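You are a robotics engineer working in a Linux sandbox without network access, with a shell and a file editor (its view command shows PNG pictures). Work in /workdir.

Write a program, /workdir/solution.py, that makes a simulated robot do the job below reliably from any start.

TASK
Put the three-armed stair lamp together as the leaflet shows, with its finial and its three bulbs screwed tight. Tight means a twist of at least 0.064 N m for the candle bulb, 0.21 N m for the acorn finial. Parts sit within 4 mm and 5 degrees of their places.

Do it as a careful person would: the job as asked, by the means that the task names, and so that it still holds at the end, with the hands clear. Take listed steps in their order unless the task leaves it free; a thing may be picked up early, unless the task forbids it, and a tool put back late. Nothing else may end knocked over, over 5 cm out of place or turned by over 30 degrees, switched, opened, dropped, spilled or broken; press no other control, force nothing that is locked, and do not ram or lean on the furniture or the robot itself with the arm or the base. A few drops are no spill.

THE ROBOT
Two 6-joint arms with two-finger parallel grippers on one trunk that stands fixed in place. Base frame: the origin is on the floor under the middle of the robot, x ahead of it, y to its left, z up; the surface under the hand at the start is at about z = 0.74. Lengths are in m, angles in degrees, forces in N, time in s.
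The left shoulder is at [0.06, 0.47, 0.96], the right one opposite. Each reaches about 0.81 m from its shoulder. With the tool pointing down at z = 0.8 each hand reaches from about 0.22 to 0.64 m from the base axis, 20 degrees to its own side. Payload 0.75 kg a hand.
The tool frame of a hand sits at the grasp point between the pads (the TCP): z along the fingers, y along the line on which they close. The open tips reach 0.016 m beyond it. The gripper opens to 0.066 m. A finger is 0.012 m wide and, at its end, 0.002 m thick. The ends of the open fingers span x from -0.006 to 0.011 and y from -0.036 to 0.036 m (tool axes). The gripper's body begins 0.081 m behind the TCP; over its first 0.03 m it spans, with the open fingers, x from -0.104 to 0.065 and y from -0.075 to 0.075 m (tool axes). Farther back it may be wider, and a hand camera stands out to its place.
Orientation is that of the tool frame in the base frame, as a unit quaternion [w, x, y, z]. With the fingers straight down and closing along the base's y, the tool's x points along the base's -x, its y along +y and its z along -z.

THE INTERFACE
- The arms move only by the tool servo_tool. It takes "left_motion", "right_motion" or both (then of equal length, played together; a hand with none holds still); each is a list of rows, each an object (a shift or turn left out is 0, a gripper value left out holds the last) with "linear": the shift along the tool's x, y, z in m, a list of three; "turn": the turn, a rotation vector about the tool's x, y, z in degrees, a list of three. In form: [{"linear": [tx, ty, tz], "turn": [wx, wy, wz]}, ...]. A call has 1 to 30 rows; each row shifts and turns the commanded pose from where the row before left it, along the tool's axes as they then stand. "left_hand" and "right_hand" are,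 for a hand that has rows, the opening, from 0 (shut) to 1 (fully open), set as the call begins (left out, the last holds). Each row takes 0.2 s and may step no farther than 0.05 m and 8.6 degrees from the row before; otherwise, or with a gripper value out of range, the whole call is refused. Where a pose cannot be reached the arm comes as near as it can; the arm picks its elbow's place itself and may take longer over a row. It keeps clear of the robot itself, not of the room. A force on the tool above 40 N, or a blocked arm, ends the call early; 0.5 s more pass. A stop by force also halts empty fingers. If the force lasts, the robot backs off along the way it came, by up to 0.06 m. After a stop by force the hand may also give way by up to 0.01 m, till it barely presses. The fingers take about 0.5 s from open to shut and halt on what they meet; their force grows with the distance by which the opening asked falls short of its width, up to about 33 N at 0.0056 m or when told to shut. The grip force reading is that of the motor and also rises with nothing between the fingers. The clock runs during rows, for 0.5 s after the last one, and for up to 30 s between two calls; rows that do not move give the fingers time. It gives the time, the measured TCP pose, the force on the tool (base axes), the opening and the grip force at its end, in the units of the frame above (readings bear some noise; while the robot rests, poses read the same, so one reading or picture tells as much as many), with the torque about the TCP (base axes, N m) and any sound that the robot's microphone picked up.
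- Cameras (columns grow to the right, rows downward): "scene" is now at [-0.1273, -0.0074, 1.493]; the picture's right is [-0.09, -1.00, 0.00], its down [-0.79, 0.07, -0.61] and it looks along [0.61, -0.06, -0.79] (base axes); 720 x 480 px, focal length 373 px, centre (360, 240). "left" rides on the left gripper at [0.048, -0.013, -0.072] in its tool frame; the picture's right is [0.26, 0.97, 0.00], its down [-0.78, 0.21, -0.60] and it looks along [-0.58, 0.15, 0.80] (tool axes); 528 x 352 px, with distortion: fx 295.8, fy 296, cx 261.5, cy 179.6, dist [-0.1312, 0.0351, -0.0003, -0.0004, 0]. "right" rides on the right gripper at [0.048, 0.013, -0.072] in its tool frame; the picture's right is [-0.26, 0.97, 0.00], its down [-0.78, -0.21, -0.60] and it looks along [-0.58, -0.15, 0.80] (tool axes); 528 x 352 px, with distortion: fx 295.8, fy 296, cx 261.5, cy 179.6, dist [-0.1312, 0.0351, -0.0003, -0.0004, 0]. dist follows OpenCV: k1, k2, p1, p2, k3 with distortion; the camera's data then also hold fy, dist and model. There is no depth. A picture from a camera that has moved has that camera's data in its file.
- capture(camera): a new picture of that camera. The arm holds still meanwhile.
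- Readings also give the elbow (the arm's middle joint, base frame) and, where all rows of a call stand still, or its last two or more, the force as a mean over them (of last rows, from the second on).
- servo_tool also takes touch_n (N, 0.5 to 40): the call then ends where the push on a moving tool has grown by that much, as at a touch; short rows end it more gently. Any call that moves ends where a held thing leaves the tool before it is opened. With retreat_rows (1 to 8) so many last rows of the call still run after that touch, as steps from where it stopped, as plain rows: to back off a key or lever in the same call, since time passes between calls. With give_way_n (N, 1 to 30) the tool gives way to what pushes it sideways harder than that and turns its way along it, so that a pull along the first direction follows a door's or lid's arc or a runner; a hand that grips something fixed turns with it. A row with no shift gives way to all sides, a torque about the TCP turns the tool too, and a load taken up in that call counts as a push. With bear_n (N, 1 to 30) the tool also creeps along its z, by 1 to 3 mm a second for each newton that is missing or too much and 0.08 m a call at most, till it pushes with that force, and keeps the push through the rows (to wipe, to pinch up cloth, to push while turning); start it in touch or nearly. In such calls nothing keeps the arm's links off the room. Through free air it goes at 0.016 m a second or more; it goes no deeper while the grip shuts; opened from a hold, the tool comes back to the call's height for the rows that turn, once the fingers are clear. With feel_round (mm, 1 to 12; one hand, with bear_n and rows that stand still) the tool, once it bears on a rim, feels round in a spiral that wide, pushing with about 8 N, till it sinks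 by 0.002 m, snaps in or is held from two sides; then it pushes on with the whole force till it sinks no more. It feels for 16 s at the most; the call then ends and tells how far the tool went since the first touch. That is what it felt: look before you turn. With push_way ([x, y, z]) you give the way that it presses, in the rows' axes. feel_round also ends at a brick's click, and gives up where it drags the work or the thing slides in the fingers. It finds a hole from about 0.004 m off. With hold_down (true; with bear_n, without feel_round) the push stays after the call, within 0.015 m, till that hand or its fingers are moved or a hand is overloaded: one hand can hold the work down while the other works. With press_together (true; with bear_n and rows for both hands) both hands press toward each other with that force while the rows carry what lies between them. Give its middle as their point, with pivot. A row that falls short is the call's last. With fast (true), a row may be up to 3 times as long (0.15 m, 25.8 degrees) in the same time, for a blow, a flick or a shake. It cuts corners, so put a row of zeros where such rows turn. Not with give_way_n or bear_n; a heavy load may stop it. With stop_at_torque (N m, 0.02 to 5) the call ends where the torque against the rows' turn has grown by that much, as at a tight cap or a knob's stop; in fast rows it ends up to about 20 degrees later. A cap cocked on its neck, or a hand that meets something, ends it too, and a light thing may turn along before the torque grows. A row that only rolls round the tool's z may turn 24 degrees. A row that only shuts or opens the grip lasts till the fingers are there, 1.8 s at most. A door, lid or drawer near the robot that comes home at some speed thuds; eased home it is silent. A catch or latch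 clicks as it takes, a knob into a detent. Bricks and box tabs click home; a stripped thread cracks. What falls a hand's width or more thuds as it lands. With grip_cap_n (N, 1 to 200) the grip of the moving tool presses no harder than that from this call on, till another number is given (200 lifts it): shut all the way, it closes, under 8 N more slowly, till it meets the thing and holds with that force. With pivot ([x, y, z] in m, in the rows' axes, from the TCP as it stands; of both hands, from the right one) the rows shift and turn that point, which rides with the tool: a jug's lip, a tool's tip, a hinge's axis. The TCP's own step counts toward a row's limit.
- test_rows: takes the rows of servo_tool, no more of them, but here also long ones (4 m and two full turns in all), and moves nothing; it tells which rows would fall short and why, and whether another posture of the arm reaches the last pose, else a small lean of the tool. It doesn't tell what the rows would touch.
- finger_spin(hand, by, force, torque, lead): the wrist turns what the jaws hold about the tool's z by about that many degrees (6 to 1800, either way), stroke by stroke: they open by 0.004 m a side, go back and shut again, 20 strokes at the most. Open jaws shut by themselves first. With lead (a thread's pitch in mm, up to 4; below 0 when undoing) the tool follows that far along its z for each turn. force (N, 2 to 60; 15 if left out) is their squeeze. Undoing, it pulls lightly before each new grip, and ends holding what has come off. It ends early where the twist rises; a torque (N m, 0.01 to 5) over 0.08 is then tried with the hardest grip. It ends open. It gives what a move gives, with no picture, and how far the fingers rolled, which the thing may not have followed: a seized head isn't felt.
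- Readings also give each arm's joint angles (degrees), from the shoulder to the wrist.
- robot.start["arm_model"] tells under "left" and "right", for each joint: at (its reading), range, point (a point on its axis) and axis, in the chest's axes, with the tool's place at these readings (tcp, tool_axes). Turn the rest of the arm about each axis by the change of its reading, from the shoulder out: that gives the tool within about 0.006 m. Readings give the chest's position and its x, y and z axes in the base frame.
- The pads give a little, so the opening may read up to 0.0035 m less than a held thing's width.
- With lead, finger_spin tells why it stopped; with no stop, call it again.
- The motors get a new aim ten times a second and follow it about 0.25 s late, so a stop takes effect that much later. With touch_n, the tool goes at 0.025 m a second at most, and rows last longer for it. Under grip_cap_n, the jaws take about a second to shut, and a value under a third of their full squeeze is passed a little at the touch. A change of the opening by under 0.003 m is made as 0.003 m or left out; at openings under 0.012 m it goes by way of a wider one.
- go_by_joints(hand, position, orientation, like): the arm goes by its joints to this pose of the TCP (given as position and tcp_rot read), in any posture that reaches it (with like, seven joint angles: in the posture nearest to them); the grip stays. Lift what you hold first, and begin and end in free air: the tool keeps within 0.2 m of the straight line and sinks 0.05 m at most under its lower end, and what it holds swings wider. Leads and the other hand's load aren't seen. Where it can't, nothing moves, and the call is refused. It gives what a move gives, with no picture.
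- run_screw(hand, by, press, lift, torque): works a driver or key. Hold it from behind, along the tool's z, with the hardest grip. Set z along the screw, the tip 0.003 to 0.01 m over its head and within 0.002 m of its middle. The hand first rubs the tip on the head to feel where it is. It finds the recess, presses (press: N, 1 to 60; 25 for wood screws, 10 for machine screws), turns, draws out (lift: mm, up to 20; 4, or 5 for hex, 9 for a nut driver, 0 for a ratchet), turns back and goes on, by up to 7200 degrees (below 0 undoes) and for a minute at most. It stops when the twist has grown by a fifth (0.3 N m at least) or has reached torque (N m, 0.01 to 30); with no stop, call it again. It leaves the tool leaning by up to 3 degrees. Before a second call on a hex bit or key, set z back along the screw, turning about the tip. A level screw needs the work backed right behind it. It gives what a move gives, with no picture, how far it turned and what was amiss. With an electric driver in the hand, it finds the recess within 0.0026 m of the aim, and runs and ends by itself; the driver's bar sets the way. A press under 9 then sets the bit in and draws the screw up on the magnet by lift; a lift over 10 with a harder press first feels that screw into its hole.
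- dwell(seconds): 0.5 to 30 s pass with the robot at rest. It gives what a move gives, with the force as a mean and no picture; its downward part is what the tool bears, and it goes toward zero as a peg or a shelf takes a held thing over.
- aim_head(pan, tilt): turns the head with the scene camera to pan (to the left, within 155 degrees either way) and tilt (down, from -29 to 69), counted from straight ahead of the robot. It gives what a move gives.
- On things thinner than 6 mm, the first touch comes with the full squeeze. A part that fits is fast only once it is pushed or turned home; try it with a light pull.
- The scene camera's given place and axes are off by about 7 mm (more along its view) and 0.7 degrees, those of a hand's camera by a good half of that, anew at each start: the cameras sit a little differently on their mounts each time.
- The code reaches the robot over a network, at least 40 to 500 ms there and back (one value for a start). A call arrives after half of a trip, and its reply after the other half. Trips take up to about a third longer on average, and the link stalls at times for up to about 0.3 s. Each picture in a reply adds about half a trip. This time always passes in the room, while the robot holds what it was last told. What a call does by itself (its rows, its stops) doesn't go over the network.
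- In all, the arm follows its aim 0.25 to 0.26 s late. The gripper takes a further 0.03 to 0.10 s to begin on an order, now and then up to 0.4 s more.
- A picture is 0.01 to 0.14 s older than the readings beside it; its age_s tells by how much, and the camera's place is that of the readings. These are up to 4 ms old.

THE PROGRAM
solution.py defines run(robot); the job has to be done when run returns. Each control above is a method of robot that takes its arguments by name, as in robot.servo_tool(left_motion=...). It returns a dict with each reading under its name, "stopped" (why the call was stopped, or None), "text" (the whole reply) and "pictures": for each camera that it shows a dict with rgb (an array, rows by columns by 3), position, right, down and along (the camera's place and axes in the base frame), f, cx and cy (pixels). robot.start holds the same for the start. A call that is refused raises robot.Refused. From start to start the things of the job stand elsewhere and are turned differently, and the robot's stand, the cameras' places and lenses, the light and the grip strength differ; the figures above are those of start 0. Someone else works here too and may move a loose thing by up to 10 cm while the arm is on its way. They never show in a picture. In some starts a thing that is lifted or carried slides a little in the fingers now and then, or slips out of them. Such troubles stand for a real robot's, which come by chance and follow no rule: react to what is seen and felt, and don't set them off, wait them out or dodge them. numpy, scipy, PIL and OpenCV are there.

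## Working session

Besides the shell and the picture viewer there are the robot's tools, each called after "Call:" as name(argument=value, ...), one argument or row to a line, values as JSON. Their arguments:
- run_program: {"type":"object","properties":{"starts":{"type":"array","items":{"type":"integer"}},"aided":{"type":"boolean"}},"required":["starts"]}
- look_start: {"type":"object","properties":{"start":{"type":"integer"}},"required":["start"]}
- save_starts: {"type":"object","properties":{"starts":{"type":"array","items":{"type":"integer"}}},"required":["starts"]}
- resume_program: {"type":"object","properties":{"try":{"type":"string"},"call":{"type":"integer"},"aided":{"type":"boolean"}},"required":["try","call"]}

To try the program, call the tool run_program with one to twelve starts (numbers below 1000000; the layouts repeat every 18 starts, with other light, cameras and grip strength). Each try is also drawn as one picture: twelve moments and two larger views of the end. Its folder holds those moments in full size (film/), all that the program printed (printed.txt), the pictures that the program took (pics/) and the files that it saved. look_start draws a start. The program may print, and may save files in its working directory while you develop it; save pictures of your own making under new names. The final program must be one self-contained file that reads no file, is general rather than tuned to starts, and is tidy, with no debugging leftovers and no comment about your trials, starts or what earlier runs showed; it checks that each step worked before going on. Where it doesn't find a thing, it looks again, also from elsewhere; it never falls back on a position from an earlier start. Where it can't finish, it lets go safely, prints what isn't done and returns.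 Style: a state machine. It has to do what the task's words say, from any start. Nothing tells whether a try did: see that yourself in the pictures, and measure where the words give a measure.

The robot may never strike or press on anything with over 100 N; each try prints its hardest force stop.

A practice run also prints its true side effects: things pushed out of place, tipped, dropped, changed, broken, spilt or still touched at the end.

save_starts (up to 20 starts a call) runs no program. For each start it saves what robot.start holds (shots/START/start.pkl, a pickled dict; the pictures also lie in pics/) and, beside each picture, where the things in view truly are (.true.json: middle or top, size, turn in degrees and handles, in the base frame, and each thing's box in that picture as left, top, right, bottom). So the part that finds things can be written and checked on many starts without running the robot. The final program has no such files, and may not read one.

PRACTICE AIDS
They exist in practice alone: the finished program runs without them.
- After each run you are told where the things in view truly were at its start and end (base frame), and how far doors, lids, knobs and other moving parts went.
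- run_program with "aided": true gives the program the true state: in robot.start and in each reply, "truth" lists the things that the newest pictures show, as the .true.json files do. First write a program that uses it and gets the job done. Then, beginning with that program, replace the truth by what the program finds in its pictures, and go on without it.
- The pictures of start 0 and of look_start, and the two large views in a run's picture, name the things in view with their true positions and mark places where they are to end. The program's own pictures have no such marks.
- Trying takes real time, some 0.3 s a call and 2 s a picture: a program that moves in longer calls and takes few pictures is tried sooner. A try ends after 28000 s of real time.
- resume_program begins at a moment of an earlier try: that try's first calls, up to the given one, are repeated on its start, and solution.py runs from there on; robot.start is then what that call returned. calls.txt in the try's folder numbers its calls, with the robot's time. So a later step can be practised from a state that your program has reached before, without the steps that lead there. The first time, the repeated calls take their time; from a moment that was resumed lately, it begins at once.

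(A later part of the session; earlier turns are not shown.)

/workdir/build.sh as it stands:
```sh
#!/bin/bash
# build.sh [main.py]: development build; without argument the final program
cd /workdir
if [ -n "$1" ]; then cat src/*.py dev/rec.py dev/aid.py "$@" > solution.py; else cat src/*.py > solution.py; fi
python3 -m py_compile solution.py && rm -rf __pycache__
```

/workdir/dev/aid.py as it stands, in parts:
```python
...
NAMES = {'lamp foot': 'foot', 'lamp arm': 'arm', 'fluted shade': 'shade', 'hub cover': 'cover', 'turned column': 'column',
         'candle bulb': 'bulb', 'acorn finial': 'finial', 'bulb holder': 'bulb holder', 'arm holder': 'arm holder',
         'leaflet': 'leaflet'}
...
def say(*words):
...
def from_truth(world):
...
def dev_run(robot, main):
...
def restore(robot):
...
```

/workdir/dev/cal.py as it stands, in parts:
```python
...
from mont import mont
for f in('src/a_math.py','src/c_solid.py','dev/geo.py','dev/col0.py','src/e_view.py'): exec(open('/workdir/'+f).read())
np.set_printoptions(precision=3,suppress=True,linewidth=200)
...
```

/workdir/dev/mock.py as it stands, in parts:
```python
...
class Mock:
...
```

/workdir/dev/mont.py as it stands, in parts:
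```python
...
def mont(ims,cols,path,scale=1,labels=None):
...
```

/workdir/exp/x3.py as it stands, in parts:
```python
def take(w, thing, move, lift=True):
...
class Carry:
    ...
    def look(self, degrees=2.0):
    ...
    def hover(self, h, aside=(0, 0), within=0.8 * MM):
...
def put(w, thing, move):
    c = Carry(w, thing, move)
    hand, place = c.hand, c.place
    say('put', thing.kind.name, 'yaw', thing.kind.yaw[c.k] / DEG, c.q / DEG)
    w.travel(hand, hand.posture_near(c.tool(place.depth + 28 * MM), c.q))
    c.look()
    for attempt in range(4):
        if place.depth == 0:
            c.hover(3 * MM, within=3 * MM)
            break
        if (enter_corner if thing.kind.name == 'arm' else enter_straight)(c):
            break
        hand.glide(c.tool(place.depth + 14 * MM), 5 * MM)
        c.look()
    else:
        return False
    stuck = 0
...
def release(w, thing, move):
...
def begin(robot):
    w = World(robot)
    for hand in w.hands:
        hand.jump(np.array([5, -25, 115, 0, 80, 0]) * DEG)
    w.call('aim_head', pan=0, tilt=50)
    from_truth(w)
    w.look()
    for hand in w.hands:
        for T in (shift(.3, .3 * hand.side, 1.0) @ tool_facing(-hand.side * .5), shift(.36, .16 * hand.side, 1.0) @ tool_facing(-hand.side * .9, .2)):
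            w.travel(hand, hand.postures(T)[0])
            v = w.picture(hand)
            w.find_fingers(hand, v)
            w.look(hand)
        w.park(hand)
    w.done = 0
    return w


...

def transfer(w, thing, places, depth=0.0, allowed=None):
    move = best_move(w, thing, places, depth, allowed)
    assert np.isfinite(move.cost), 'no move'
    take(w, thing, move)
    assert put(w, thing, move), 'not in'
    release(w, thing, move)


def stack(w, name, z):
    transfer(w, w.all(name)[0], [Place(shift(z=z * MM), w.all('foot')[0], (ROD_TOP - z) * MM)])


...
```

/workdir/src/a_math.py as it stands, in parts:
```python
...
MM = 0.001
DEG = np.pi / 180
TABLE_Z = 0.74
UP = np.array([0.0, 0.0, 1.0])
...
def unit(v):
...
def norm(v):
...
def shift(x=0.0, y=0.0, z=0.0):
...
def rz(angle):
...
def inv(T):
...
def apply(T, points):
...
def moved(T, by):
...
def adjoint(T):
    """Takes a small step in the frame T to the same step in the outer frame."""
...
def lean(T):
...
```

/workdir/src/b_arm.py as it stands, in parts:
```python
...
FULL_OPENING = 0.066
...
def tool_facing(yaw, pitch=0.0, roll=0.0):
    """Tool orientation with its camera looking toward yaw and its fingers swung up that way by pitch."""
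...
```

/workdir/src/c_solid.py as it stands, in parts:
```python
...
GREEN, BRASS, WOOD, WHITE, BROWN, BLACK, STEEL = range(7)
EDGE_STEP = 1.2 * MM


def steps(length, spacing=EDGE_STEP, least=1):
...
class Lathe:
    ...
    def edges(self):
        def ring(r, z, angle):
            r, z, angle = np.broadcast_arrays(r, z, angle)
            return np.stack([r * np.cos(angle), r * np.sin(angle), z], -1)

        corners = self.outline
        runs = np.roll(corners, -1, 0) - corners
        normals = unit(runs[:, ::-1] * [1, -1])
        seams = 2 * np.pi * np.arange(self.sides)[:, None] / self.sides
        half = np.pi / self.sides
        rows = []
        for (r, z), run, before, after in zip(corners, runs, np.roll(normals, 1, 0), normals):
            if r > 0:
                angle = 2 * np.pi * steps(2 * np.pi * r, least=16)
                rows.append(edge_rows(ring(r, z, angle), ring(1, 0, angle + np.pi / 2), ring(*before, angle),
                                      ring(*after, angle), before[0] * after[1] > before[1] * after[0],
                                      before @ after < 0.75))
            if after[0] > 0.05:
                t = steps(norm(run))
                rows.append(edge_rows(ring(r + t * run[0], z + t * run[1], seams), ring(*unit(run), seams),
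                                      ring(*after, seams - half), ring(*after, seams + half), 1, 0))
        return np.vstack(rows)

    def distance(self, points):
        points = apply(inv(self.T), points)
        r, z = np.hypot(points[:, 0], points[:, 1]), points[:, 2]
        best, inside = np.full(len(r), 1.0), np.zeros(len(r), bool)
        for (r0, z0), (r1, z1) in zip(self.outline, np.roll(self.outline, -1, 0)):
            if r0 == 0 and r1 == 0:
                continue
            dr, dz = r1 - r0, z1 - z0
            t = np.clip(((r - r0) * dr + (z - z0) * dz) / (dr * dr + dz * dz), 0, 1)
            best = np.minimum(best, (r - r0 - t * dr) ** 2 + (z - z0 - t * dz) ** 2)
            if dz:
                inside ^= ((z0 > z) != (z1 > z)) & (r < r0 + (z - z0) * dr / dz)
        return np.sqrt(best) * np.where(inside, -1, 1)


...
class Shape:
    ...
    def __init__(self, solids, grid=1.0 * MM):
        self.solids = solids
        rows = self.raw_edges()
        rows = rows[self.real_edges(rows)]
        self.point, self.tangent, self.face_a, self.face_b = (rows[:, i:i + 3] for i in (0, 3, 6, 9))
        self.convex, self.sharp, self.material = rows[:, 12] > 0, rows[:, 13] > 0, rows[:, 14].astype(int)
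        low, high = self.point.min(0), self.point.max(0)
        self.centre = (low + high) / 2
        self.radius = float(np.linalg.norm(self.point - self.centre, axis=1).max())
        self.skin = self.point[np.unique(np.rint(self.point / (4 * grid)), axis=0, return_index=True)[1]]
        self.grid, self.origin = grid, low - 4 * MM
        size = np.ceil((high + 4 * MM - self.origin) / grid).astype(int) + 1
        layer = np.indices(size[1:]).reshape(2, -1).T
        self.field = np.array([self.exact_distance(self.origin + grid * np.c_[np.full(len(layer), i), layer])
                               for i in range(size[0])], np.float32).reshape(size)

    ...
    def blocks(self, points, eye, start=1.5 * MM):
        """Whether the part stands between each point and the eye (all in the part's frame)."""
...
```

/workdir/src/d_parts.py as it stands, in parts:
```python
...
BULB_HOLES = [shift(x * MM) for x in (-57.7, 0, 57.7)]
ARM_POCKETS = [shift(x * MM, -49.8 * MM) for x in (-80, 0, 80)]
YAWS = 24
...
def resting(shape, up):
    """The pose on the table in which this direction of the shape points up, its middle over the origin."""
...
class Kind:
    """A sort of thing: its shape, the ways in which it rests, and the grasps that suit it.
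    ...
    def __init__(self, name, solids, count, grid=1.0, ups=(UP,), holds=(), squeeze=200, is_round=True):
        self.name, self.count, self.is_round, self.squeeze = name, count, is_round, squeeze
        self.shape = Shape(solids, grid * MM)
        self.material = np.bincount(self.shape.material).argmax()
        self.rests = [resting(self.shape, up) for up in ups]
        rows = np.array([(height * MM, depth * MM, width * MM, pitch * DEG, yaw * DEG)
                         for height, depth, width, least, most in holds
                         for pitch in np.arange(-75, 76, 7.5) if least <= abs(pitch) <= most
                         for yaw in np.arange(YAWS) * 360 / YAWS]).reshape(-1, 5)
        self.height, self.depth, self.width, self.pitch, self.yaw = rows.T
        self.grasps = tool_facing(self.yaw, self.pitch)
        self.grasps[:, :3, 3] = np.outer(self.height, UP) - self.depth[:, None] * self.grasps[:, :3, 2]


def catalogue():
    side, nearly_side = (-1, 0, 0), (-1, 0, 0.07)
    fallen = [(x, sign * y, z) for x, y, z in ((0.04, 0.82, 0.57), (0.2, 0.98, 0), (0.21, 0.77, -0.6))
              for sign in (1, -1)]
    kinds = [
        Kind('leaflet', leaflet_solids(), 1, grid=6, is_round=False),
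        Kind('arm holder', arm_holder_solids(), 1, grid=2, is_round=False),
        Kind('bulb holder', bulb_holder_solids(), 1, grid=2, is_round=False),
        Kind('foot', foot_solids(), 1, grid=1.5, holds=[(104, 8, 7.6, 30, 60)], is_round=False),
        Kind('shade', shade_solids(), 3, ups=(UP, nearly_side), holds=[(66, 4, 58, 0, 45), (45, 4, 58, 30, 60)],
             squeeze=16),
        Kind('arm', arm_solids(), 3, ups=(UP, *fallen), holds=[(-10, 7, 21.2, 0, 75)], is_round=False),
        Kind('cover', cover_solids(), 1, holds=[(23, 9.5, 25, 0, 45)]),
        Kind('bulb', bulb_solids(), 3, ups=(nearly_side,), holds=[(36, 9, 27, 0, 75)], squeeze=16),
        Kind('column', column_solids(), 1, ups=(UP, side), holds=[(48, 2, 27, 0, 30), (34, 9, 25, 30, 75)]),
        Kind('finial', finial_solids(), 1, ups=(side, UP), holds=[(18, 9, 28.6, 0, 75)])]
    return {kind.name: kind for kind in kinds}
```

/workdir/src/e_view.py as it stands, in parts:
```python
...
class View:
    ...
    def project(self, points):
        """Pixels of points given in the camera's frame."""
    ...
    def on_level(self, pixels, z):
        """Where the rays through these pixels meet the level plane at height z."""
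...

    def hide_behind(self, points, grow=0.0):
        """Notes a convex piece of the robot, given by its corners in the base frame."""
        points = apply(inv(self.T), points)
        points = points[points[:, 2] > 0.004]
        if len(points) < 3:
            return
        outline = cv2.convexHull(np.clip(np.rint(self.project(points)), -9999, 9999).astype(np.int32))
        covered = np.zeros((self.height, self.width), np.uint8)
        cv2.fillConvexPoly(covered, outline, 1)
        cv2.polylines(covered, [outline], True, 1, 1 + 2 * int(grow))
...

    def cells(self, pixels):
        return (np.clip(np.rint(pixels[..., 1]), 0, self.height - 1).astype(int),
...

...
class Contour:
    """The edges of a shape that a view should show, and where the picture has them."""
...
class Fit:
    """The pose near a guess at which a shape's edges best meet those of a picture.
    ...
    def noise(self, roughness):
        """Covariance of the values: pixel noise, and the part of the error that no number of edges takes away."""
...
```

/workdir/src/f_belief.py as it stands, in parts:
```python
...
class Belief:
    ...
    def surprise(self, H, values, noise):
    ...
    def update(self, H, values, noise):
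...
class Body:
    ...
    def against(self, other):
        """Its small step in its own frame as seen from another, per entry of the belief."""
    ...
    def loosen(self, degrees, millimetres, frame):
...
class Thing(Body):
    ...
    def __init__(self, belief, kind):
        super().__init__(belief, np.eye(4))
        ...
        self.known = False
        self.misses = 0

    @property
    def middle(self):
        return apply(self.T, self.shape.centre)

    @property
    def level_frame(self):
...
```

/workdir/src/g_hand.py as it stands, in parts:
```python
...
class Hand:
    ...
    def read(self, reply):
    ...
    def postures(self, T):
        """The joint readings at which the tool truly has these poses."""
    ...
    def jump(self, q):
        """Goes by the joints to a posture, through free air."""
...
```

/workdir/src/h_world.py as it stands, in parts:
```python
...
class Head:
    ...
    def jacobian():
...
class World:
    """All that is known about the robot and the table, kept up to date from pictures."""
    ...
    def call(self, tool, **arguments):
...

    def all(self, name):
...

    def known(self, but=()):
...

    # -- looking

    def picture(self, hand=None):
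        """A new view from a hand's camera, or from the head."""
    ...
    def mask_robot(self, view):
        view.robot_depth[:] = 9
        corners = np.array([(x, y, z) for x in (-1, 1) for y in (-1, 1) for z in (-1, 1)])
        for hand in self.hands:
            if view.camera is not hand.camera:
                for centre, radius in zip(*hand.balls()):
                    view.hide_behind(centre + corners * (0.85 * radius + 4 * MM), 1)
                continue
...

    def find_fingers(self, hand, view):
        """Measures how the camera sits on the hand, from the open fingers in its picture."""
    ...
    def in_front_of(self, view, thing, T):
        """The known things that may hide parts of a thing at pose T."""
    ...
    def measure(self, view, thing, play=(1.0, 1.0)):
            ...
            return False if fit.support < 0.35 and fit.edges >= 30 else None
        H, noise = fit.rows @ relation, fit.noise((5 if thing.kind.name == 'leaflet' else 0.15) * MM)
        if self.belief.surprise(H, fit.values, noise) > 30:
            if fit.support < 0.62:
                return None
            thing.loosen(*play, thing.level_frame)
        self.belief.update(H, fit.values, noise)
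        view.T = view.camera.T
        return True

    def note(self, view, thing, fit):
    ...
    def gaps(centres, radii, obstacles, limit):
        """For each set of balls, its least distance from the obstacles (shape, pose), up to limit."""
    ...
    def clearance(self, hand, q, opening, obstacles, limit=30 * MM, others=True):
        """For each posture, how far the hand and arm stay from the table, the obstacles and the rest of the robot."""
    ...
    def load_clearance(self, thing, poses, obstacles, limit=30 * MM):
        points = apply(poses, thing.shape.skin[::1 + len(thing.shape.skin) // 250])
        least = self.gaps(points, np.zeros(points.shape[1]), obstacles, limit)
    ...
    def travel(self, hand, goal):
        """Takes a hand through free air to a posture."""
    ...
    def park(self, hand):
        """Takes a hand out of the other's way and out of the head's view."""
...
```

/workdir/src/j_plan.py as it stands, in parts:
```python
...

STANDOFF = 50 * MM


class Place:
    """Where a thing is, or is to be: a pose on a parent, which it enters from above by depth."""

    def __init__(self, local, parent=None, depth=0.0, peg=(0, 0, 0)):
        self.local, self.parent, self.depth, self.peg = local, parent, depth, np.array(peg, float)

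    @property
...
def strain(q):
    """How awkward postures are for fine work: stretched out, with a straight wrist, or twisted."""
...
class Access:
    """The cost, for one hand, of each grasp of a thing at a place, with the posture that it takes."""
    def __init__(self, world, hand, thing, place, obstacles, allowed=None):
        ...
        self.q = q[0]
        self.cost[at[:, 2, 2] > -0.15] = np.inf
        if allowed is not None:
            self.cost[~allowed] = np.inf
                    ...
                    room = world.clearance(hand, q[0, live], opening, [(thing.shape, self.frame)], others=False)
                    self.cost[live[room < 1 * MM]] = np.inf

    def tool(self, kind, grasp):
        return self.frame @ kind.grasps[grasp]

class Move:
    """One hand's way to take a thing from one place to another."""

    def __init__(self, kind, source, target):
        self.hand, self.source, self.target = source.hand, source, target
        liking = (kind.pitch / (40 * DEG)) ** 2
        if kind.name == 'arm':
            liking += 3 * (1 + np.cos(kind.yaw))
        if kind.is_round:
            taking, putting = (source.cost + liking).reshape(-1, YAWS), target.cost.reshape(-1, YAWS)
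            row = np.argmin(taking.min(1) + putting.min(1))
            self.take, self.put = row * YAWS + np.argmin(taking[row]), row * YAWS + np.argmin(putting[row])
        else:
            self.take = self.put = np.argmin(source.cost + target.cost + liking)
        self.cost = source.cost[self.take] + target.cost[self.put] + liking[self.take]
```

```bash
cd /workdir && python3 - <<'E'
s=open('src/j_plan.py').read()
a=s.index("class Move:")
s=s[:a]+'''class Move:
    """One hand's way to take a thing from one place to another."""

    def __init__(self, kind, source, target):
        self.hand, self.source, self.target = source.hand, source, target
        taking, putting = source.cost + (kind.pitch / (45 * DEG)) ** 2, target.cost
        if kind.name == 'arm' and target.place.depth:
            putting = putting + 3 * (1 + np.cos(kind.yaw))
        if kind.is_round:
            rows = taking.reshape(-1, YAWS), putting.reshape(-1, YAWS)
            row = np.argmin(rows[0].min(1) + rows[1].min(1))
            self.take, self.put = (row * YAWS + np.argmin(costs[row]) for costs in rows)
        else:
            self.take = self.put = np.argmin(taking + putting)
        self.cost = taking[self.take] + putting[self.put]


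def free_spots(world, radius, obstacles, wishes):
    """For each wished place, a nearby one on the table with room for a thing of this radius and a hand."""
    grid = np.mgrid[0.24:0.68:0.015, -0.62:0.62:0.015].reshape(2, -1).T
    grid = grid[world.on_table(grid) > radius + 15 * MM]
    column = np.stack([np.c_[grid, np.full(len(grid), TABLE_Z + z)] for z in (0.01, 0.04, 0.08, 0.14)], 1)
    room = world.gaps(column, radius + np.array([0, 0, 0.01, 0.03]), obstacles, 45 * MM)
    spots = []
    for wish in wishes:
        cost = np.linalg.norm(grid - wish, axis=1) - 3 * room + np.where(room < 12 * MM, np.inf, 0)
        if len(cost) and np.isfinite(cost.min()):
            spot = grid[np.argmin(cost)]
            spots += [spot] if all(norm(spot - other) > 0.04 for other in spots) else []
    return spots


def stopovers(world, thing, obstacles):
    """Places where a thing can be put down and taken anew."""
    kind, places = thing.kind, []
    wishes = [(0.42, 0)] + [(x, side * y) for side in (1, -1) for x, y in ((0.3, 0.16), (0.48, 0.16), (0.38, 0.36))]
    for spot in free_spots(world, thing.shape.radius, obstacles, wishes):
        for rest in kind.stable_rests(thing):
            yaws = [0] if kind.is_round and lean(rest) < 1 * DEG else np.arange(8) * np.pi / 4
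            places += [Place(shift(*spot, TABLE_Z) @ rz(yaw) @ rest) for yaw in yaws]
    for holder in world.all(kind.name + ' holder'):
        if holder.known:
            places += [place for place in holder_places(holder) if not world.taken(place, but=thing)]
    return places


def holder_places(holder):
    if holder.kind.name == 'bulb holder':
        return [Place(T @ shift(z=6.5 * MM), holder, 13.5 * MM) for T in BULB_HOLES]
    return [Place(T @ shift(0, 88.15 * MM, 73.5 * MM) @ rz(np.pi / 2), holder, 11.3 * MM, BLOCK_CORNER)
            for T in ARM_POCKETS]


def first_move(world, thing, goals, keep_free=()):
    """The first move of the cheapest chain that brings a thing to one of the goals; None if there is none."""
    regrasp = 7.0
    obstacles = world.obstacles(but=[thing])

    def accesses(place):
        return [Access(world, hand, thing, place, obstacles) for hand in world.hands]

    def cheapest(sources, ends):
        """From the accesses of one place to any of (accesses, cost of the rest)."""
        options = [(Move(thing.kind, source, target), rest) for targets, rest in ends
                   for source, target in zip(sources, targets) if source.open and target.open]
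        return min(((move.cost + rest, move) for move, rest in options), key=lambda o: o[0], default=(np.inf, None))

    here, ends = accesses(thing.place), [(accesses(goal), goal.cost) for goal in goals]
    cost, move = cheapest(here, ends)
    if cost > regrasp + 1 and any(access.open for access in here):
        stops = [accesses(place) for place in stopovers(world, thing, obstacles + list(keep_free))]
        reach = ends
        for _ in range(2):
            reach = [(stop, regrasp + cheapest(stop, reach)[0]) for stop in stops]
            reach = ends + sorted((end for end in reach if np.isfinite(end[1])), key=lambda end: end[1])[:40]
            cost, move = cheapest(here, reach)
            if cost < 2 * regrasp + 2:
                break
    return move if np.isfinite(cost) else None
'''
s=s.replace('''    def __init__(self, local, parent=None, depth=0.0, peg=(0, 0, 0)):
        self.local, self.parent, self.depth, self.peg = local, parent, depth, np.array(peg, float)
''','''    def __init__(self, local, parent=None, depth=0.0, peg=(0, 0, 0), cost=0.0):
        self.local, self.parent, self.depth, self.peg, self.cost = local, parent, depth, np.array(peg, float), cost
''')
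s=s.replace('''                    self.cost[live[room < 1 * MM]] = np.inf
''','''                    self.cost[live[room < 1 * MM]] = np.inf
        self.open = np.isfinite(self.cost).any()
''')
s=s.replace("STANDOFF = 50 * MM\n","STANDOFF = 50 * MM\nBLOCK_CORNER = np.array([-96, 7.8, -50.7]) * MM\n")
open('src/j_plan.py','w').write(s)

s=open('src/d_parts.py').read()
s=s.replace('''        self.grasps[:, :3, 3] = np.outer(self.height, UP) - self.depth[:, None] * self.grasps[:, :3, 2]
''','''        self.grasps[:, :3, 3] = np.outer(self.height, UP) - self.depth[:, None] * self.grasps[:, :3, 2]

    def stable_rests(self, thing):
        """The rests in which a thing of this kind can be left on the table."""
        if self.name == 'arm':
            return [resting(self.shape, thing.T[2, :3])] if lean(thing.T) > 20 * DEG else []
        return self.rests[:1] if self.name == 'shade' else self.rests
''')
open('src/d_parts.py','w').write(s)

s=open('src/f_belief.py').read()
s=s.replace('''        self.misses = 0
''','''        self.misses = 0
        self.depth = 0.0

    @property
    def place(self):
        return Place(self.local, self.parent, self.depth)
''')
open('src/f_belief.py','w').write(s)

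s=open('src/h_world.py').read()
s=s.replace('''    # -- looking
''','''    def taken(self, place, but=None):
        return any(norm(thing.T[:3, 3] - place.T[:3, 3]) < 20 * MM for thing in self.known([but, place.parent]))

    def on_table(self, points):
        """How far each point (x, y) lies inside the table's edge."""
        return np.array([cv2.pointPolygonTest(self.table, (float(x), float(y)), True) for x, y in points])

    # -- looking

    def find_table(self, view):
        """Takes the table's outline from the green that a view from the head shows."""
        green = cv2.morphologyEx((view.share[..., GREEN] > 0.6).astype(np.uint8), cv2.MORPH_OPEN, np.ones((5, 5)))
        _, patches, sizes, _ = cv2.connectedComponentsWithStats(green)
        pixels = np.argwhere(patches == 1 + np.argmax(sizes[1:, cv2.CC_STAT_AREA]))[:, ::-1]
        outline = cv2.convexHull(pixels.astype(np.int32))[:, 0]
        self.table = view.on_level(outline, TABLE_Z)[:, :2].astype(np.float32)
''')
open('src/h_world.py','w').write(s)

s=open('exp/x3.py').read()
s=s.replace("    w.look()\n","    w.find_table(w.look())\n")
a=s.index("def transfer("); b=s.index("def stack(")
s=s[:a]+'''def transfer(w, thing, places, depth=0.0):
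    thing.depth = depth
    for _ in range(3):
        move = first_move(w, thing, places)
        assert move, 'no move'
        take(w, thing, move)
        assert put(w, thing, move), 'not in'
        release(w, thing, move)
        thing.depth = move.target.place.depth
        if move.target.place in places:
            return


'''+s[b:]
s=s.replace("        if place.depth == 0:\n            c.hover(3 * MM, within=3 * MM)","        if place.depth == 0:\n            c.hover(5 * MM, within=3 * MM)")
open('exp/x3.py','w').write(s)
E
./build.sh exp/x3.py && python3 dev/mock.py 1 | grep -E "take|put|Trace|Error|line|spin|^[0-9.]*$" | cut -c1-200 | tail -12
```

```text
201 take column left pitch 0.0 yaw 270.0 cost 0.0 [  0.8   16.86 126.28   0.01  36.85   5.79]
214 put column yaw 300.0 [51.67 28.92 78.27  0.01 72.8  -1.44]
239 Traceback (most recent call last):
  File "<string>", line 1717, in dev_run
  File "<string>", line 2033, in main
  File "<string>", line 2027, in run_steps
  File "<string>", line 2035, in <lambda>
  File "<string>", line 1999, in stack
  File "<string>", line 1989, in transfer
AssertionError: no move

34.87659502029419
```

```bash
cd /workdir && python3 - <<'E'
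s=open('src/d_parts.py').read()
s=s.replace("np.arange(-75, 76, 7.5)","np.arange(-135, 136, 7.5)")
s=s.replace("holds=[(36, 9, 27, 0, 75)]","holds=[(36, 9, 27, 0, 135)]").replace("(34, 9, 25, 30, 75)","(34, 9, 25, 30, 135)").replace("holds=[(18, 9, 28.6, 0, 75)]","holds=[(18, 9, 28.6, 0, 135)]")
open('src/d_parts.py','w').write(s)
s=open('src/j_plan.py').read()
s=s.replace("""        taking, putting = source.cost + (kind.pitch / (45 * DEG)) ** 2, target.cost
""","""        taking, putting = source.cost, target.cost
""")
s=s.replace("""        self.cost[at[:, 2, 2] > -0.15] = np.inf
""","""        slant = np.arccos(np.clip(-at[:, 2, 2], -1, 1))
        self.cost += np.where(slant < 80 * DEG, (slant / (55 * DEG)) ** 2, np.inf)
""")
open('src/j_plan.py','w').write(s)
E
./build.sh exp/x3.py && python3 dev/mock.py 1 | grep -E "take|put|Trace|Error|line|spin|^[0-9.]*$" | cut -c1-200 | tail -14
```

```text
158 take cover left pitch 22.5 yaw 30.0 cost 0.57 [  33.48   32.84  105.3    22.41   56.84 -138.35]
171 put cover yaw 300.0 [ 51.38  20.54 105.46   1.27  31.51  -2.66]
201 take column left pitch 0.0 yaw 270.0 cost 0.0 [  0.8   16.86 126.28   0.01  36.85   5.79]
214 put column yaw 300.0 [51.67 28.92 78.27  0.01 72.8  -1.44]
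239 Traceback (most recent call last):
  File "<string>", line 1718, in dev_run
  File "<string>", line 2034, in main
  File "<string>", line 2028, in run_steps
  File "<string>", line 2036, in <lambda>
  File "<string>", line 2000, in stack
  File "<string>", line 1990, in transfer
AssertionError: no move

35.17199420928955
```

```bash
cd /workdir && cat > tmp/t1.py <<'E'
import glob
exec(open('/workdir/dev/mock.py').read().split("if __name__=='__main__'")[0])
RESUME=__import__('base64').b64encode(__import__('zlib').compress(open(sorted(glob.glob('/workdir/tmp/ckpt_*.pkl'),key=lambda f:__import__('os').path.getmtime(f))[-1],'rb').read()))
w=restore(Mock(1)); f=w.all('finial')[0]; print(f.T.round(3)); ob=w.obstacles(but=[f])
for h in w.hands:
    for o,nm in ((ob,'all'),([],'none'),([x for x in ob if x[0] is not w.kinds['leaflet'].shape],'noleaf')):
        a=Access(w,h,f,f.place,o); k=np.argsort(a.cost)[:3]; print(h.name,nm,np.isfinite(a.cost).sum(),a.cost[k],f.kind.pitch[k]/DEG,f.kind.yaw[k]/DEG)
    a=Access(w,h,f,Place(shift(z=.1753),w.all('foot')[0],.0127),ob); print(np.isfinite(a.cost).sum())
print(w.all('leaflet')[0].T.round(3))
E
python3 tmp/t1.py
```

```text
[[-0.    -0.788 -0.616  0.556]
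 [ 0.    -0.616  0.788  0.038]
 [-1.     0.     0.     0.754]
 [ 0.     0.     0.     1.   ]]
left all 0 [inf inf inf] [-135. -135. -135.] [ 0. 15. 30.]
left none 12 [0.77093904 0.86687714 0.98178874] [ 67.5  60.  -67.5] [  0.   0. 180.]
left noleaf 0 [inf inf inf] [-135. -135. -135.] [ 0. 15. 30.]
343
right all 0 [inf inf inf] [-135. -135. -135.] [ 0. 15. 30.]
right none 0 [inf inf inf] [-135. -135. -135.] [ 0. 15. 30.]
right noleaf 0 [inf inf inf] [-135. -135. -135.] [ 0. 15. 30.]
116
[[ 1.     0.     0.     0.608]
 [-0.     1.    -0.     0.03 ]
 [-0.     0.     1.     0.74 ]
 [ 0.     0.     0.     1.   ]]
```

```bash
cd /workdir && python3 - <<'E'
s=open('src/h_world.py').read()
s+='''
    def viewpoints(self, hand, point, but=()):
        """Postures from which a hand's camera has a point in clear view between its fingers, the best first."""
        yaw, pitch, distance = np.meshgrid(np.arange(0, 360, 22.5) * DEG, np.array([-15, 0, 15, 30, 45]) * DEG,
                                           (0.19, 0.24, 0.3))
        tools, distance = tool_facing(yaw.ravel(), pitch.ravel()), distance.ravel()
        cameras = tools @ hand.camera.local
        sight = cameras[:, :3, :3] @ unit((0.03 * hand.side, -0.17, 1))
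        eyes = point - distance[:, None] * sight
        tools[:, :3, 3] = eyes - cameras[:, :3, 3]
        q = hand.postures(tools)[:, 0]
        cost = 0.3 * strain(q) + 25 * distance + 6 * (1 + sight[:, 2]) + 0.2 * np.abs(q - hand.q).sum(1)
        live = np.flatnonzero(np.isfinite(cost))
        live = live[self.clearance(hand, q[live], FULL_OPENING, self.obstacles(), others=False) > 25 * MM]
        for shape, T in self.obstacles(but):
            into = inv(T)
            cost[live] += 5 * shape.blocks(np.tile(apply(into, point), (len(live), 1)), apply(into, eyes[live]), 0.01)
        return [(cost[k], q[k]) for k in live[np.argsort(cost[live])]]
'''
open('src/h_world.py','w').write(s)
E
cat > exp/x4.py <<'E'


def main(robot):
    w = World(robot)
    for hand in w.hands:
        hand.jump(np.array([5, -25, 115, 0, 80, 0]) * DEG)
    w.call('aim_head', pan=0, tilt=50)
    from_truth(w)
    if not w.all('leaflet')[0].known:
        leaf = w.all('leaflet')[0]
        leaf.put(shift(0.55, 0.08, TABLE_Z)); leaf.known = True
    for hand in w.hands:
        mine = [t for t in w.known() if t.kind.holds_any and (t.middle[1] > 0.04) == (hand.side > 0)]
        for k, thing in enumerate(sorted(mine, key=lambda t: -abs(t.middle[1]))):
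            views = w.viewpoints(hand, thing.middle, [thing])
            if not views:
                say('no view', thing.kind.name, thing.middle); continue
            try:
                w.travel(hand, views[0][1])
            except Trouble as e:
                say(e); continue
            if k == 0:
                w.find_fingers(hand, w.picture(hand))
            w.look(hand)
            say('view', thing.kind.name, w.things.index(thing), views[0][0])
        w.park(hand)


Kind.holds_any = property(lambda k: len(k.grasps) > 0)


def run(robot):
    dev_run(robot, main)
E
./build.sh exp/x4.py && python3 dev/mock.py 7 | cut -c1-200 | tail -18
```

```text
4 no leaflet
8 view arm 9 5.31
10 view arm 7 5.49
13 view column 14 5.54
15 view arm 8 5.11
18 view foot 3 5.94
23 view cover 10 5.34
29 view shade 5 5.61
31 view shade 6 5.18
33 view bulb 11 5.15
35 view shade 4 6.49
37 view bulb 13 5.37
39 view finial 15 6.71
41 view bulb 12 5.61
9.509739637374878
```

```bash
cd /workdir && python3 - <<'E'
import sys,cv2; sys.path.insert(0,'dev'); from mont import mont
n=[3,4,7,9,10,11]
mont([cv2.imread(f'shots/{k}/pics/000_scene.png')[40:420,60:660,::-1] for k in n],3,'tmp/a.png',0.9,n)
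E
```

```text
(no output)
```

View /workdir/tmp/a.png

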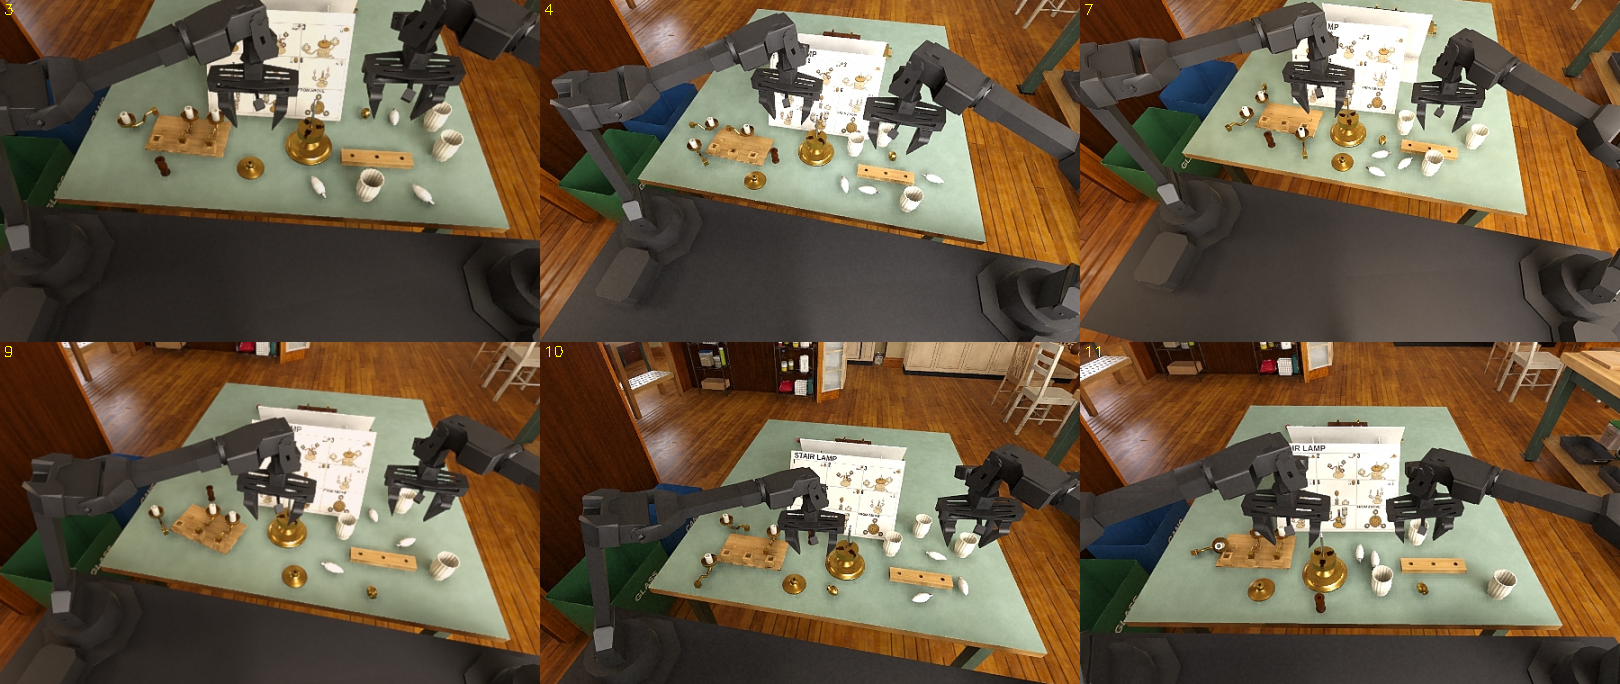

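```bash
cd /workdir && python3 - <<'E'
s=open('src/c_solid.py').read()
s=s.replace('''        return np.vstack(rows)

    def distance(self, points):
        points = apply(inv(self.T), points)
        r, z = np.hypot''','''        return np.vstack(rows)

    def pieces(self):
        out = rz(np.arange(12) * np.pi / 6)[:, :3, 0]
        return [np.vstack([r0 * out + z0 * UP, r1 * out + z1 * UP])
                for (r0, z0), (r1, z1) in zip(self.outline, self.outline[1:]) if z1 > z0]

    def distance(self, points):
        points = apply(inv(self.T), points)
        r, z = np.hypot''')
s=s.replace('''    def distance(self, points):
        q = np.abs(apply''','''    def pieces(self):
        return [CUBE * self.half]

    def distance(self, points):
        q = np.abs(apply''')
s=s.replace('''    def distance(self, points):
        points = apply(inv(self.T), points)
        bottom, top = self.corners''','''    def pieces(self):
        return [self.corners.reshape(8, 3)]

    def distance(self, points):
        points = apply(inv(self.T), points)
        bottom, top = self.corners''')
s=s.replace("EDGE_STEP = 1.2 * MM\n","EDGE_STEP = 1.2 * MM\nCUBE = np.array([(x, y, z) for x in (-1, 1) for y in (-1, 1) for z in (-1, 1)])\n")
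s=s.replace('''        self.skin = self.point[np.unique(np.rint(self.point / (4 * grid)), axis=0, return_index=True)[1]]
''','''        spaced = np.unique(np.rint(self.point / (4 * grid)), axis=0, return_index=True)[1]
        spaced = np.random.default_rng(0).permutation(spaced)
        self.skin, self.skin_material = self.point[spaced], self.material[spaced]
        self.pieces = [(apply(solid.T, piece), solid.material)
                       for solid in solids if not solid.hollow for piece in solid.pieces()]
''')
open('src/c_solid.py','w').write(s)

s=open('src/e_view.py').read()
a=s.index("    def hide_behind("); b=s.index("    def cells(")
s=s[:a]+'''    def covered_by(self, points, grow):
        """The pixels of a convex piece given by its corners in the base frame, and its least depth."""
        points = apply(inv(self.T), points)
        points = points[points[:, 2] > 0.004]
        covered = np.zeros((self.height, self.width), np.uint8)
        if len(points) >= 3:
            outline = cv2.convexHull(np.clip(np.rint(self.project(points)), -9999, 9999).astype(np.int32))
            cv2.fillConvexPoly(covered, outline, 1)
            cv2.polylines(covered, [outline], True, 1, 1 + 2 * grow)
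        return covered > 0, np.float32(points[:, 2].min(initial=9))

    def hide_behind(self, points, grow):
        """Notes a convex piece of the robot."""
        covered, depth = self.covered_by(points, grow)
        np.minimum(self.robot_depth, depth, out=self.robot_depth, where=covered)

'''+s[b:]
open('src/e_view.py','w').write(s)

s=open('src/h_world.py').read()
s=s.replace("        corners = np.array([(x, y, z) for x in (-1, 1) for y in (-1, 1) for z in (-1, 1)])\n","").replace("centre + corners *","centre + CUBE *")
s=s.replace("thing.shape.skin[::1 + len(thing.shape.skin) // 250]","thing.shape.skin[:250]")
open('src/h_world.py','w').write(s)
E
cat > src/i_find.py <<'E'


# ---------------------------------------------------------------- finding things

class Search:
    """Finds things in one view by trying their rests all over the table."""

    def __init__(self, world, view, wanted):
        self.world, self.view = world, view
        self.evidence = cv2.GaussianBlur(view.share, (0, 0), 0.8) - np.float32(0.45)
        self.evidence[view.robot_depth < 9] = 0
        self.evidence[[0, -1]] = self.evidence[:, [0, -1]] = 0
        J = view.camera.jacobian()
        self.camera_spread = J @ world.belief.P @ J.T
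        for thing in world.known(but=wanted):
            self.explain(thing)

    def explain(self, thing):
        """What a known thing covers speaks for no other; only holders and the leaflet leave room before them."""
        backdrop = not len(thing.kind.grasps)
        for piece, material in thing.shape.pieces:
            covered = self.view.covered_by(apply(thing.T, piece), 1)[0]
            self.evidence[covered, material if backdrop else slice(None)] = -0.05

    def colour_score(self, kind, poses, offsets=np.zeros((1, 3))):
        """For each pose and each shift of it, how well the colours under the shape suit it."""
        points = apply(poses, kind.probes)[:, None] + offsets[:, None]
        return self.evidence[(*self.view.cells(self.view.pixels(points)), kind.probe_material)].mean(2)

    def guesses(self, kind, centre, radius, count):
        """The poses, unlike each other, that suit the colours best."""
        step = np.clip(kind.shape.radius / 12, 3 * MM, 8 * MM)
        grid = np.mgrid[0.2:0.85:step, -0.75:0.75:step, 0:1].reshape(3, -1).T
        grid = grid[np.linalg.norm(grid[:, :2] - centre[:2], axis=1) < radius]
        key_material = WHITE if kind.name == 'arm' else kind.material
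        promising = cv2.dilate(np.ascontiguousarray(self.evidence[..., key_material]), np.ones((3, 3))) > 0.15
        poses, scores = [], []
        for rest in kind.rests:
            key = rest[:3, 3] - 0.01 * rest[:3, 2] if kind.name == 'arm' else apply(rest, kind.probes).mean(0)
            spots = grid[promising[self.view.cells(self.view.pixels(grid + (TABLE_Z + key[2]) * UP))]]
            spots = spots[self.world.on_table(spots[:, :2]) > -0.02] if len(spots) else spots
            for yaw in kind.yaws(rest) if len(spots) else ():
                T = shift(z=TABLE_Z) @ rz(yaw) @ shift(*-key[:2]) @ rest
                score = self.colour_score(kind, T[None], spots)[0]
                for k in np.argsort(-score)[:200]:
                    poses.append(moved(T, spots[k]))
                    scores.append(score[k])
        if not poses:
            return []
        poses, scores, chosen = np.array(poses), np.array(scores), []
        marks = apply(poses, kind.shape.centre + kind.shape.radius * np.eye(3)[2 if kind.is_round else 0:])
        marks = np.concatenate([marks, apply(poses, kind.shape.centre[None])], 1)
        while len(chosen) < count and scores.max() > 0.03:
            best = np.argmax(scores)
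            chosen.append(poses[best])
            scores[np.linalg.norm(marks - marks[best], axis=2).max(1) < min(0.6 * kind.shape.radius, 0.025)] = -1
        return chosen

    def best(self, thing, centre=np.zeros(2), radius=9.0, count=10):
        """The quality, from 0 to 1, and the fit of the likeliest pose for a thing."""
        kind, found = thing.kind, (0.0, None)
        for T in self.guesses(kind, centre, radius, count):
            middle = shift(*apply(T, kind.shape.centre))
            into = adjoint(inv(T))
            root = into @ adjoint(middle) * kind.rest_error(kind.yaw_step / DEG / 2, 3)
            fit = Fit(self.view, kind.shape, T, root @ root.T + into @ self.camera_spread @ into.T,
                      self.world.in_front_of(self.view, thing, T), kind.is_round)
            if fit.edges >= Fit.LEAST_EDGES:
                quality = 0.6 * fit.support + 0.8 * self.colour_score(kind, fit.T[None])[0, 0] - 0.003 * fit.surprise
                found = max(found, (quality, fit), key=lambda pair: pair[0])
        return found

    def adopt(self, thing, fit):
        """Takes it that a thing lies on the table as fitted."""
        thing.put(fit.guess)
        error = thing.kind.rest_error(20, 20)
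        thing.loosen(error[:3] / DEG, error[3:] / MM, thing.level_frame)
        thing.known, thing.misses, thing.depth = True, 0, 0.0
        self.world.learn(self.view, thing, fit)
        self.explain(thing)
E
python3 - <<'E'
s=open('/workdir/src/d_parts.py').read()
s=s.replace('''        rows = np.array([(height''','''        coloured = np.flatnonzero(self.shape.skin_material != STEEL)[:120]
        self.probes, self.probe_material = self.shape.skin[coloured], self.shape.skin_material[coloured]
        if name == 'leaflet':
            self.probes = np.array([(0.568 * z, y, z) for z in np.linspace(0.005, 0.25, 10)
                                    for y in np.linspace(-0.2, 0.2, 12)])
        self.yaw_step = np.clip(10 * MM / self.shape.radius, 4 * DEG, 20 * DEG)
        rows = np.array([(height''')
s=s.replace('''    def stable_rests(''','''    def yaws(self, rest):
        """The turns about the upright in which a rest looks different."""
        if self.is_round and lean(rest) < 1 * DEG:
            return [0.0]
        least, most = {'leaflet': (-32, 33), 'foot': (0, 120), 'bulb holder': (0, 180)}.get(self.name, (0, 360))
        return np.arange(least * DEG, most * DEG, self.yaw_step)

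    def rest_error(self, degrees, millimetres):
        """Turns and shifts by which a thing may differ from a rest, given those in the table's plane."""
        tilt, height = {'arm': (8, 6), 'bulb': (2, 1), 'finial': (8, 1), 'leaflet': (1, 1)}.get(self.name, (0.15, 0.2))
        return np.r_[np.array([tilt, tilt, degrees]) * DEG, np.array([millimetres, millimetres, height]) * MM]

    def stable_rests(''')
open('/workdir/src/d_parts.py','w').write(s)
s=open('/workdir/src/h_world.py').read()
s=s.replace('''        H, noise = fit.rows @ relation, fit.noise((5 if thing.kind.name == 'leaflet' else 0.15) * MM)
        if self.belief.surprise(H, fit.values, noise) > 30:
            if fit.support < 0.62:
                return None
            thing.loosen(*play, thing.level_frame)
        self.belief.update(H, fit.values, noise)
        view.T = view.camera.T
        return True
''','''        if self.belief.surprise(fit.rows @ relation, fit.values, fit.noise(thing.kind.roughness)) > 30:
            if fit.support < 0.62:
                return None
            thing.loosen(*play, thing.level_frame)
        self.learn(view, thing, fit)
        return True

    def learn(self, view, thing, fit):
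        self.belief.update(fit.rows @ thing.against(view.camera), fit.values, fit.noise(thing.kind.roughness))
        view.T = view.camera.T
''')
open('/workdir/src/h_world.py','w').write(s)
s=open('/workdir/src/d_parts.py').read()
s=s.replace("        self.yaw_step =","        self.roughness = (5 if name == 'leaflet' else 0.15) * MM\n        self.yaw_step =")
open('/workdir/src/d_parts.py','w').write(s)
E
cat > dev/det0.py <<'E'
# detector on saved starts (arms in the way)
import sys,glob,pickle,json,time
sys.path.insert(0,'/workdir/dev'); from mont import mont
for f in sorted(glob.glob('/workdir/src/*.py'))+['/workdir/dev/aid.py']: exec(open(f).read())
World.note=lambda *a:None
_k=catalogue(); catalogue=lambda:_k
class R:
    class Refused(Exception): pass
    def __init__(s,n): s.start=pickle.load(open(f'/workdir/shots/{n}/start.pkl','rb'))
    def capture(s,camera): return dict(pictures={camera:s.start['pictures'][camera]})
def draw(w,v,sc=2):
    im=cv2.resize(v.rgb,None,fx=sc,fy=sc,interpolation=cv2.INTER_CUBIC)
    for t in w.known():
        for x,y in Contour(v,t.shape,t.T,w.in_front_of(v,t,t.T),1.5).found: im[min(int((y+.5)*sc),im.shape[0]-1),min(int((x+.5)*sc),im.shape[1]-1)]=(255,0,255)
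    return im
if __name__=='__main__':
  ims=[]
  for n in map(int,sys.argv[1:]):
    r=R(n); w=World(r); t0=time.time(); v=w.picture(); w.mask_robot(v); w.find_table(v); s=Search(w,v,[])
    tr=json.load(open(f'/workdir/shots/{n}/pics/000_scene.true.json')); tr=tr['things'] if isinstance(tr,dict) else tr
    out=[]
    for t in w.things:
        q,fit=s.best(t)
        if q>.4: s.adopt(t,fit)
        d=min([norm((np.array(x['centre'])-t.middle)[:2]) for x in tr if NAMES.get(x['name'])==t.kind.name],default=9) if t.known else 9
        out.append(f"{t.kind.name[:4]} {q:.2f}/{d*1e3:.0f}")
    print(n,' '.join(out),f'{time.time()-t0:.0f}s'); ims.append(draw(w,v)[300:760,180:1340])
  mont(ims,2,'/workdir/tmp/a.png',0.85)
E
python3 dev/det0.py 0 1 3 6 8 11
```

```text
0 leaf 0.60/87 arm  0.63/10 bulb 0.67/8 foot 0.79/11 shad 0.85/9 shad 0.61/236 shad 0.50/139 arm 0.68/24 arm 0.63/10 arm 0.62/12 cove 0.84/10 bulb 0.91/8 bulb 0.87/8 bulb 0.85/9 colu 0.72/10 fini 0.81/367 9s
1 leaf 0.43/158 arm  0.64/13 bulb 0.71/18 foot 0.76/13 shad 0.73/231 shad 0.68/115 shad 0.84/14 arm 0.67/925 arm 0.51/967 arm 0.71/12 cove 0.86/10 bulb 0.78/225 bulb 0.77/184 bulb 0.78/225 colu 0.70/10 fini 0.79/705 17s
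3 leaf 0.51/9000 arm  0.55/26 bulb 0.72/21 foot 0.82/23 shad 0.84/34 shad 0.69/294 shad 0.85/19 arm 0.72/35 arm 0.31/9000 arm 0.31/9000 cove 0.84/21 bulb 0.77/144 bulb 0.68/263 bulb 0.90/22 colu 0.66/23 fini 0.78/506 12s
6 leaf 0.50/152 arm  0.61/15 bulb 0.62/21 foot 0.80/20 shad 0.81/26 shad 0.83/25 shad 0.81/19 arm 0.60/11 arm 0.54/18 arm 0.29/9000 cove 0.83/12 bulb 0.66/453 bulb 0.66/295 bulb 0.87/13 colu 0.64/11 fini 0.86/681 12s
8 leaf 0.54/158 arm  0.53/20 bulb 0.73/16 foot 0.82/18 shad 0.70/261 shad 0.85/16 shad 0.66/150 arm 0.71/31 arm 0.69/30 arm 0.62/25 cove 0.86/16 bulb 0.84/113 bulb 0.91/13 bulb 0.90/14 colu 0.63/31 fini 0.76/317 14s
11 leaf 0.62/9000 arm  0.53/16 bulb 0.72/18 foot 0.85/14 shad 0.70/215 shad 0.84/15 shad 0.76/18 arm 0.56/838 arm 0.52/64 arm 0.26/9000 cove 0.87/10 bulb 0.72/160 bulb 0.86/18 bulb 0.81/18 colu 0.62/11 fini 0.65/396 10s
```

```bash
cd /workdir && sed -i 's/leaf.put(shift(0.55, 0.08, TABLE_Z))/leaf.put(shift(0.57, max(0.03, w.all("foot")[0].T[1, 3]), TABLE_Z))/' exp/x4.py && ./build.sh exp/x4.py && python3 dev/mock.py 7 | tail -2
```

```text
41 view bulb 12 5.61
9.647836923599243
```

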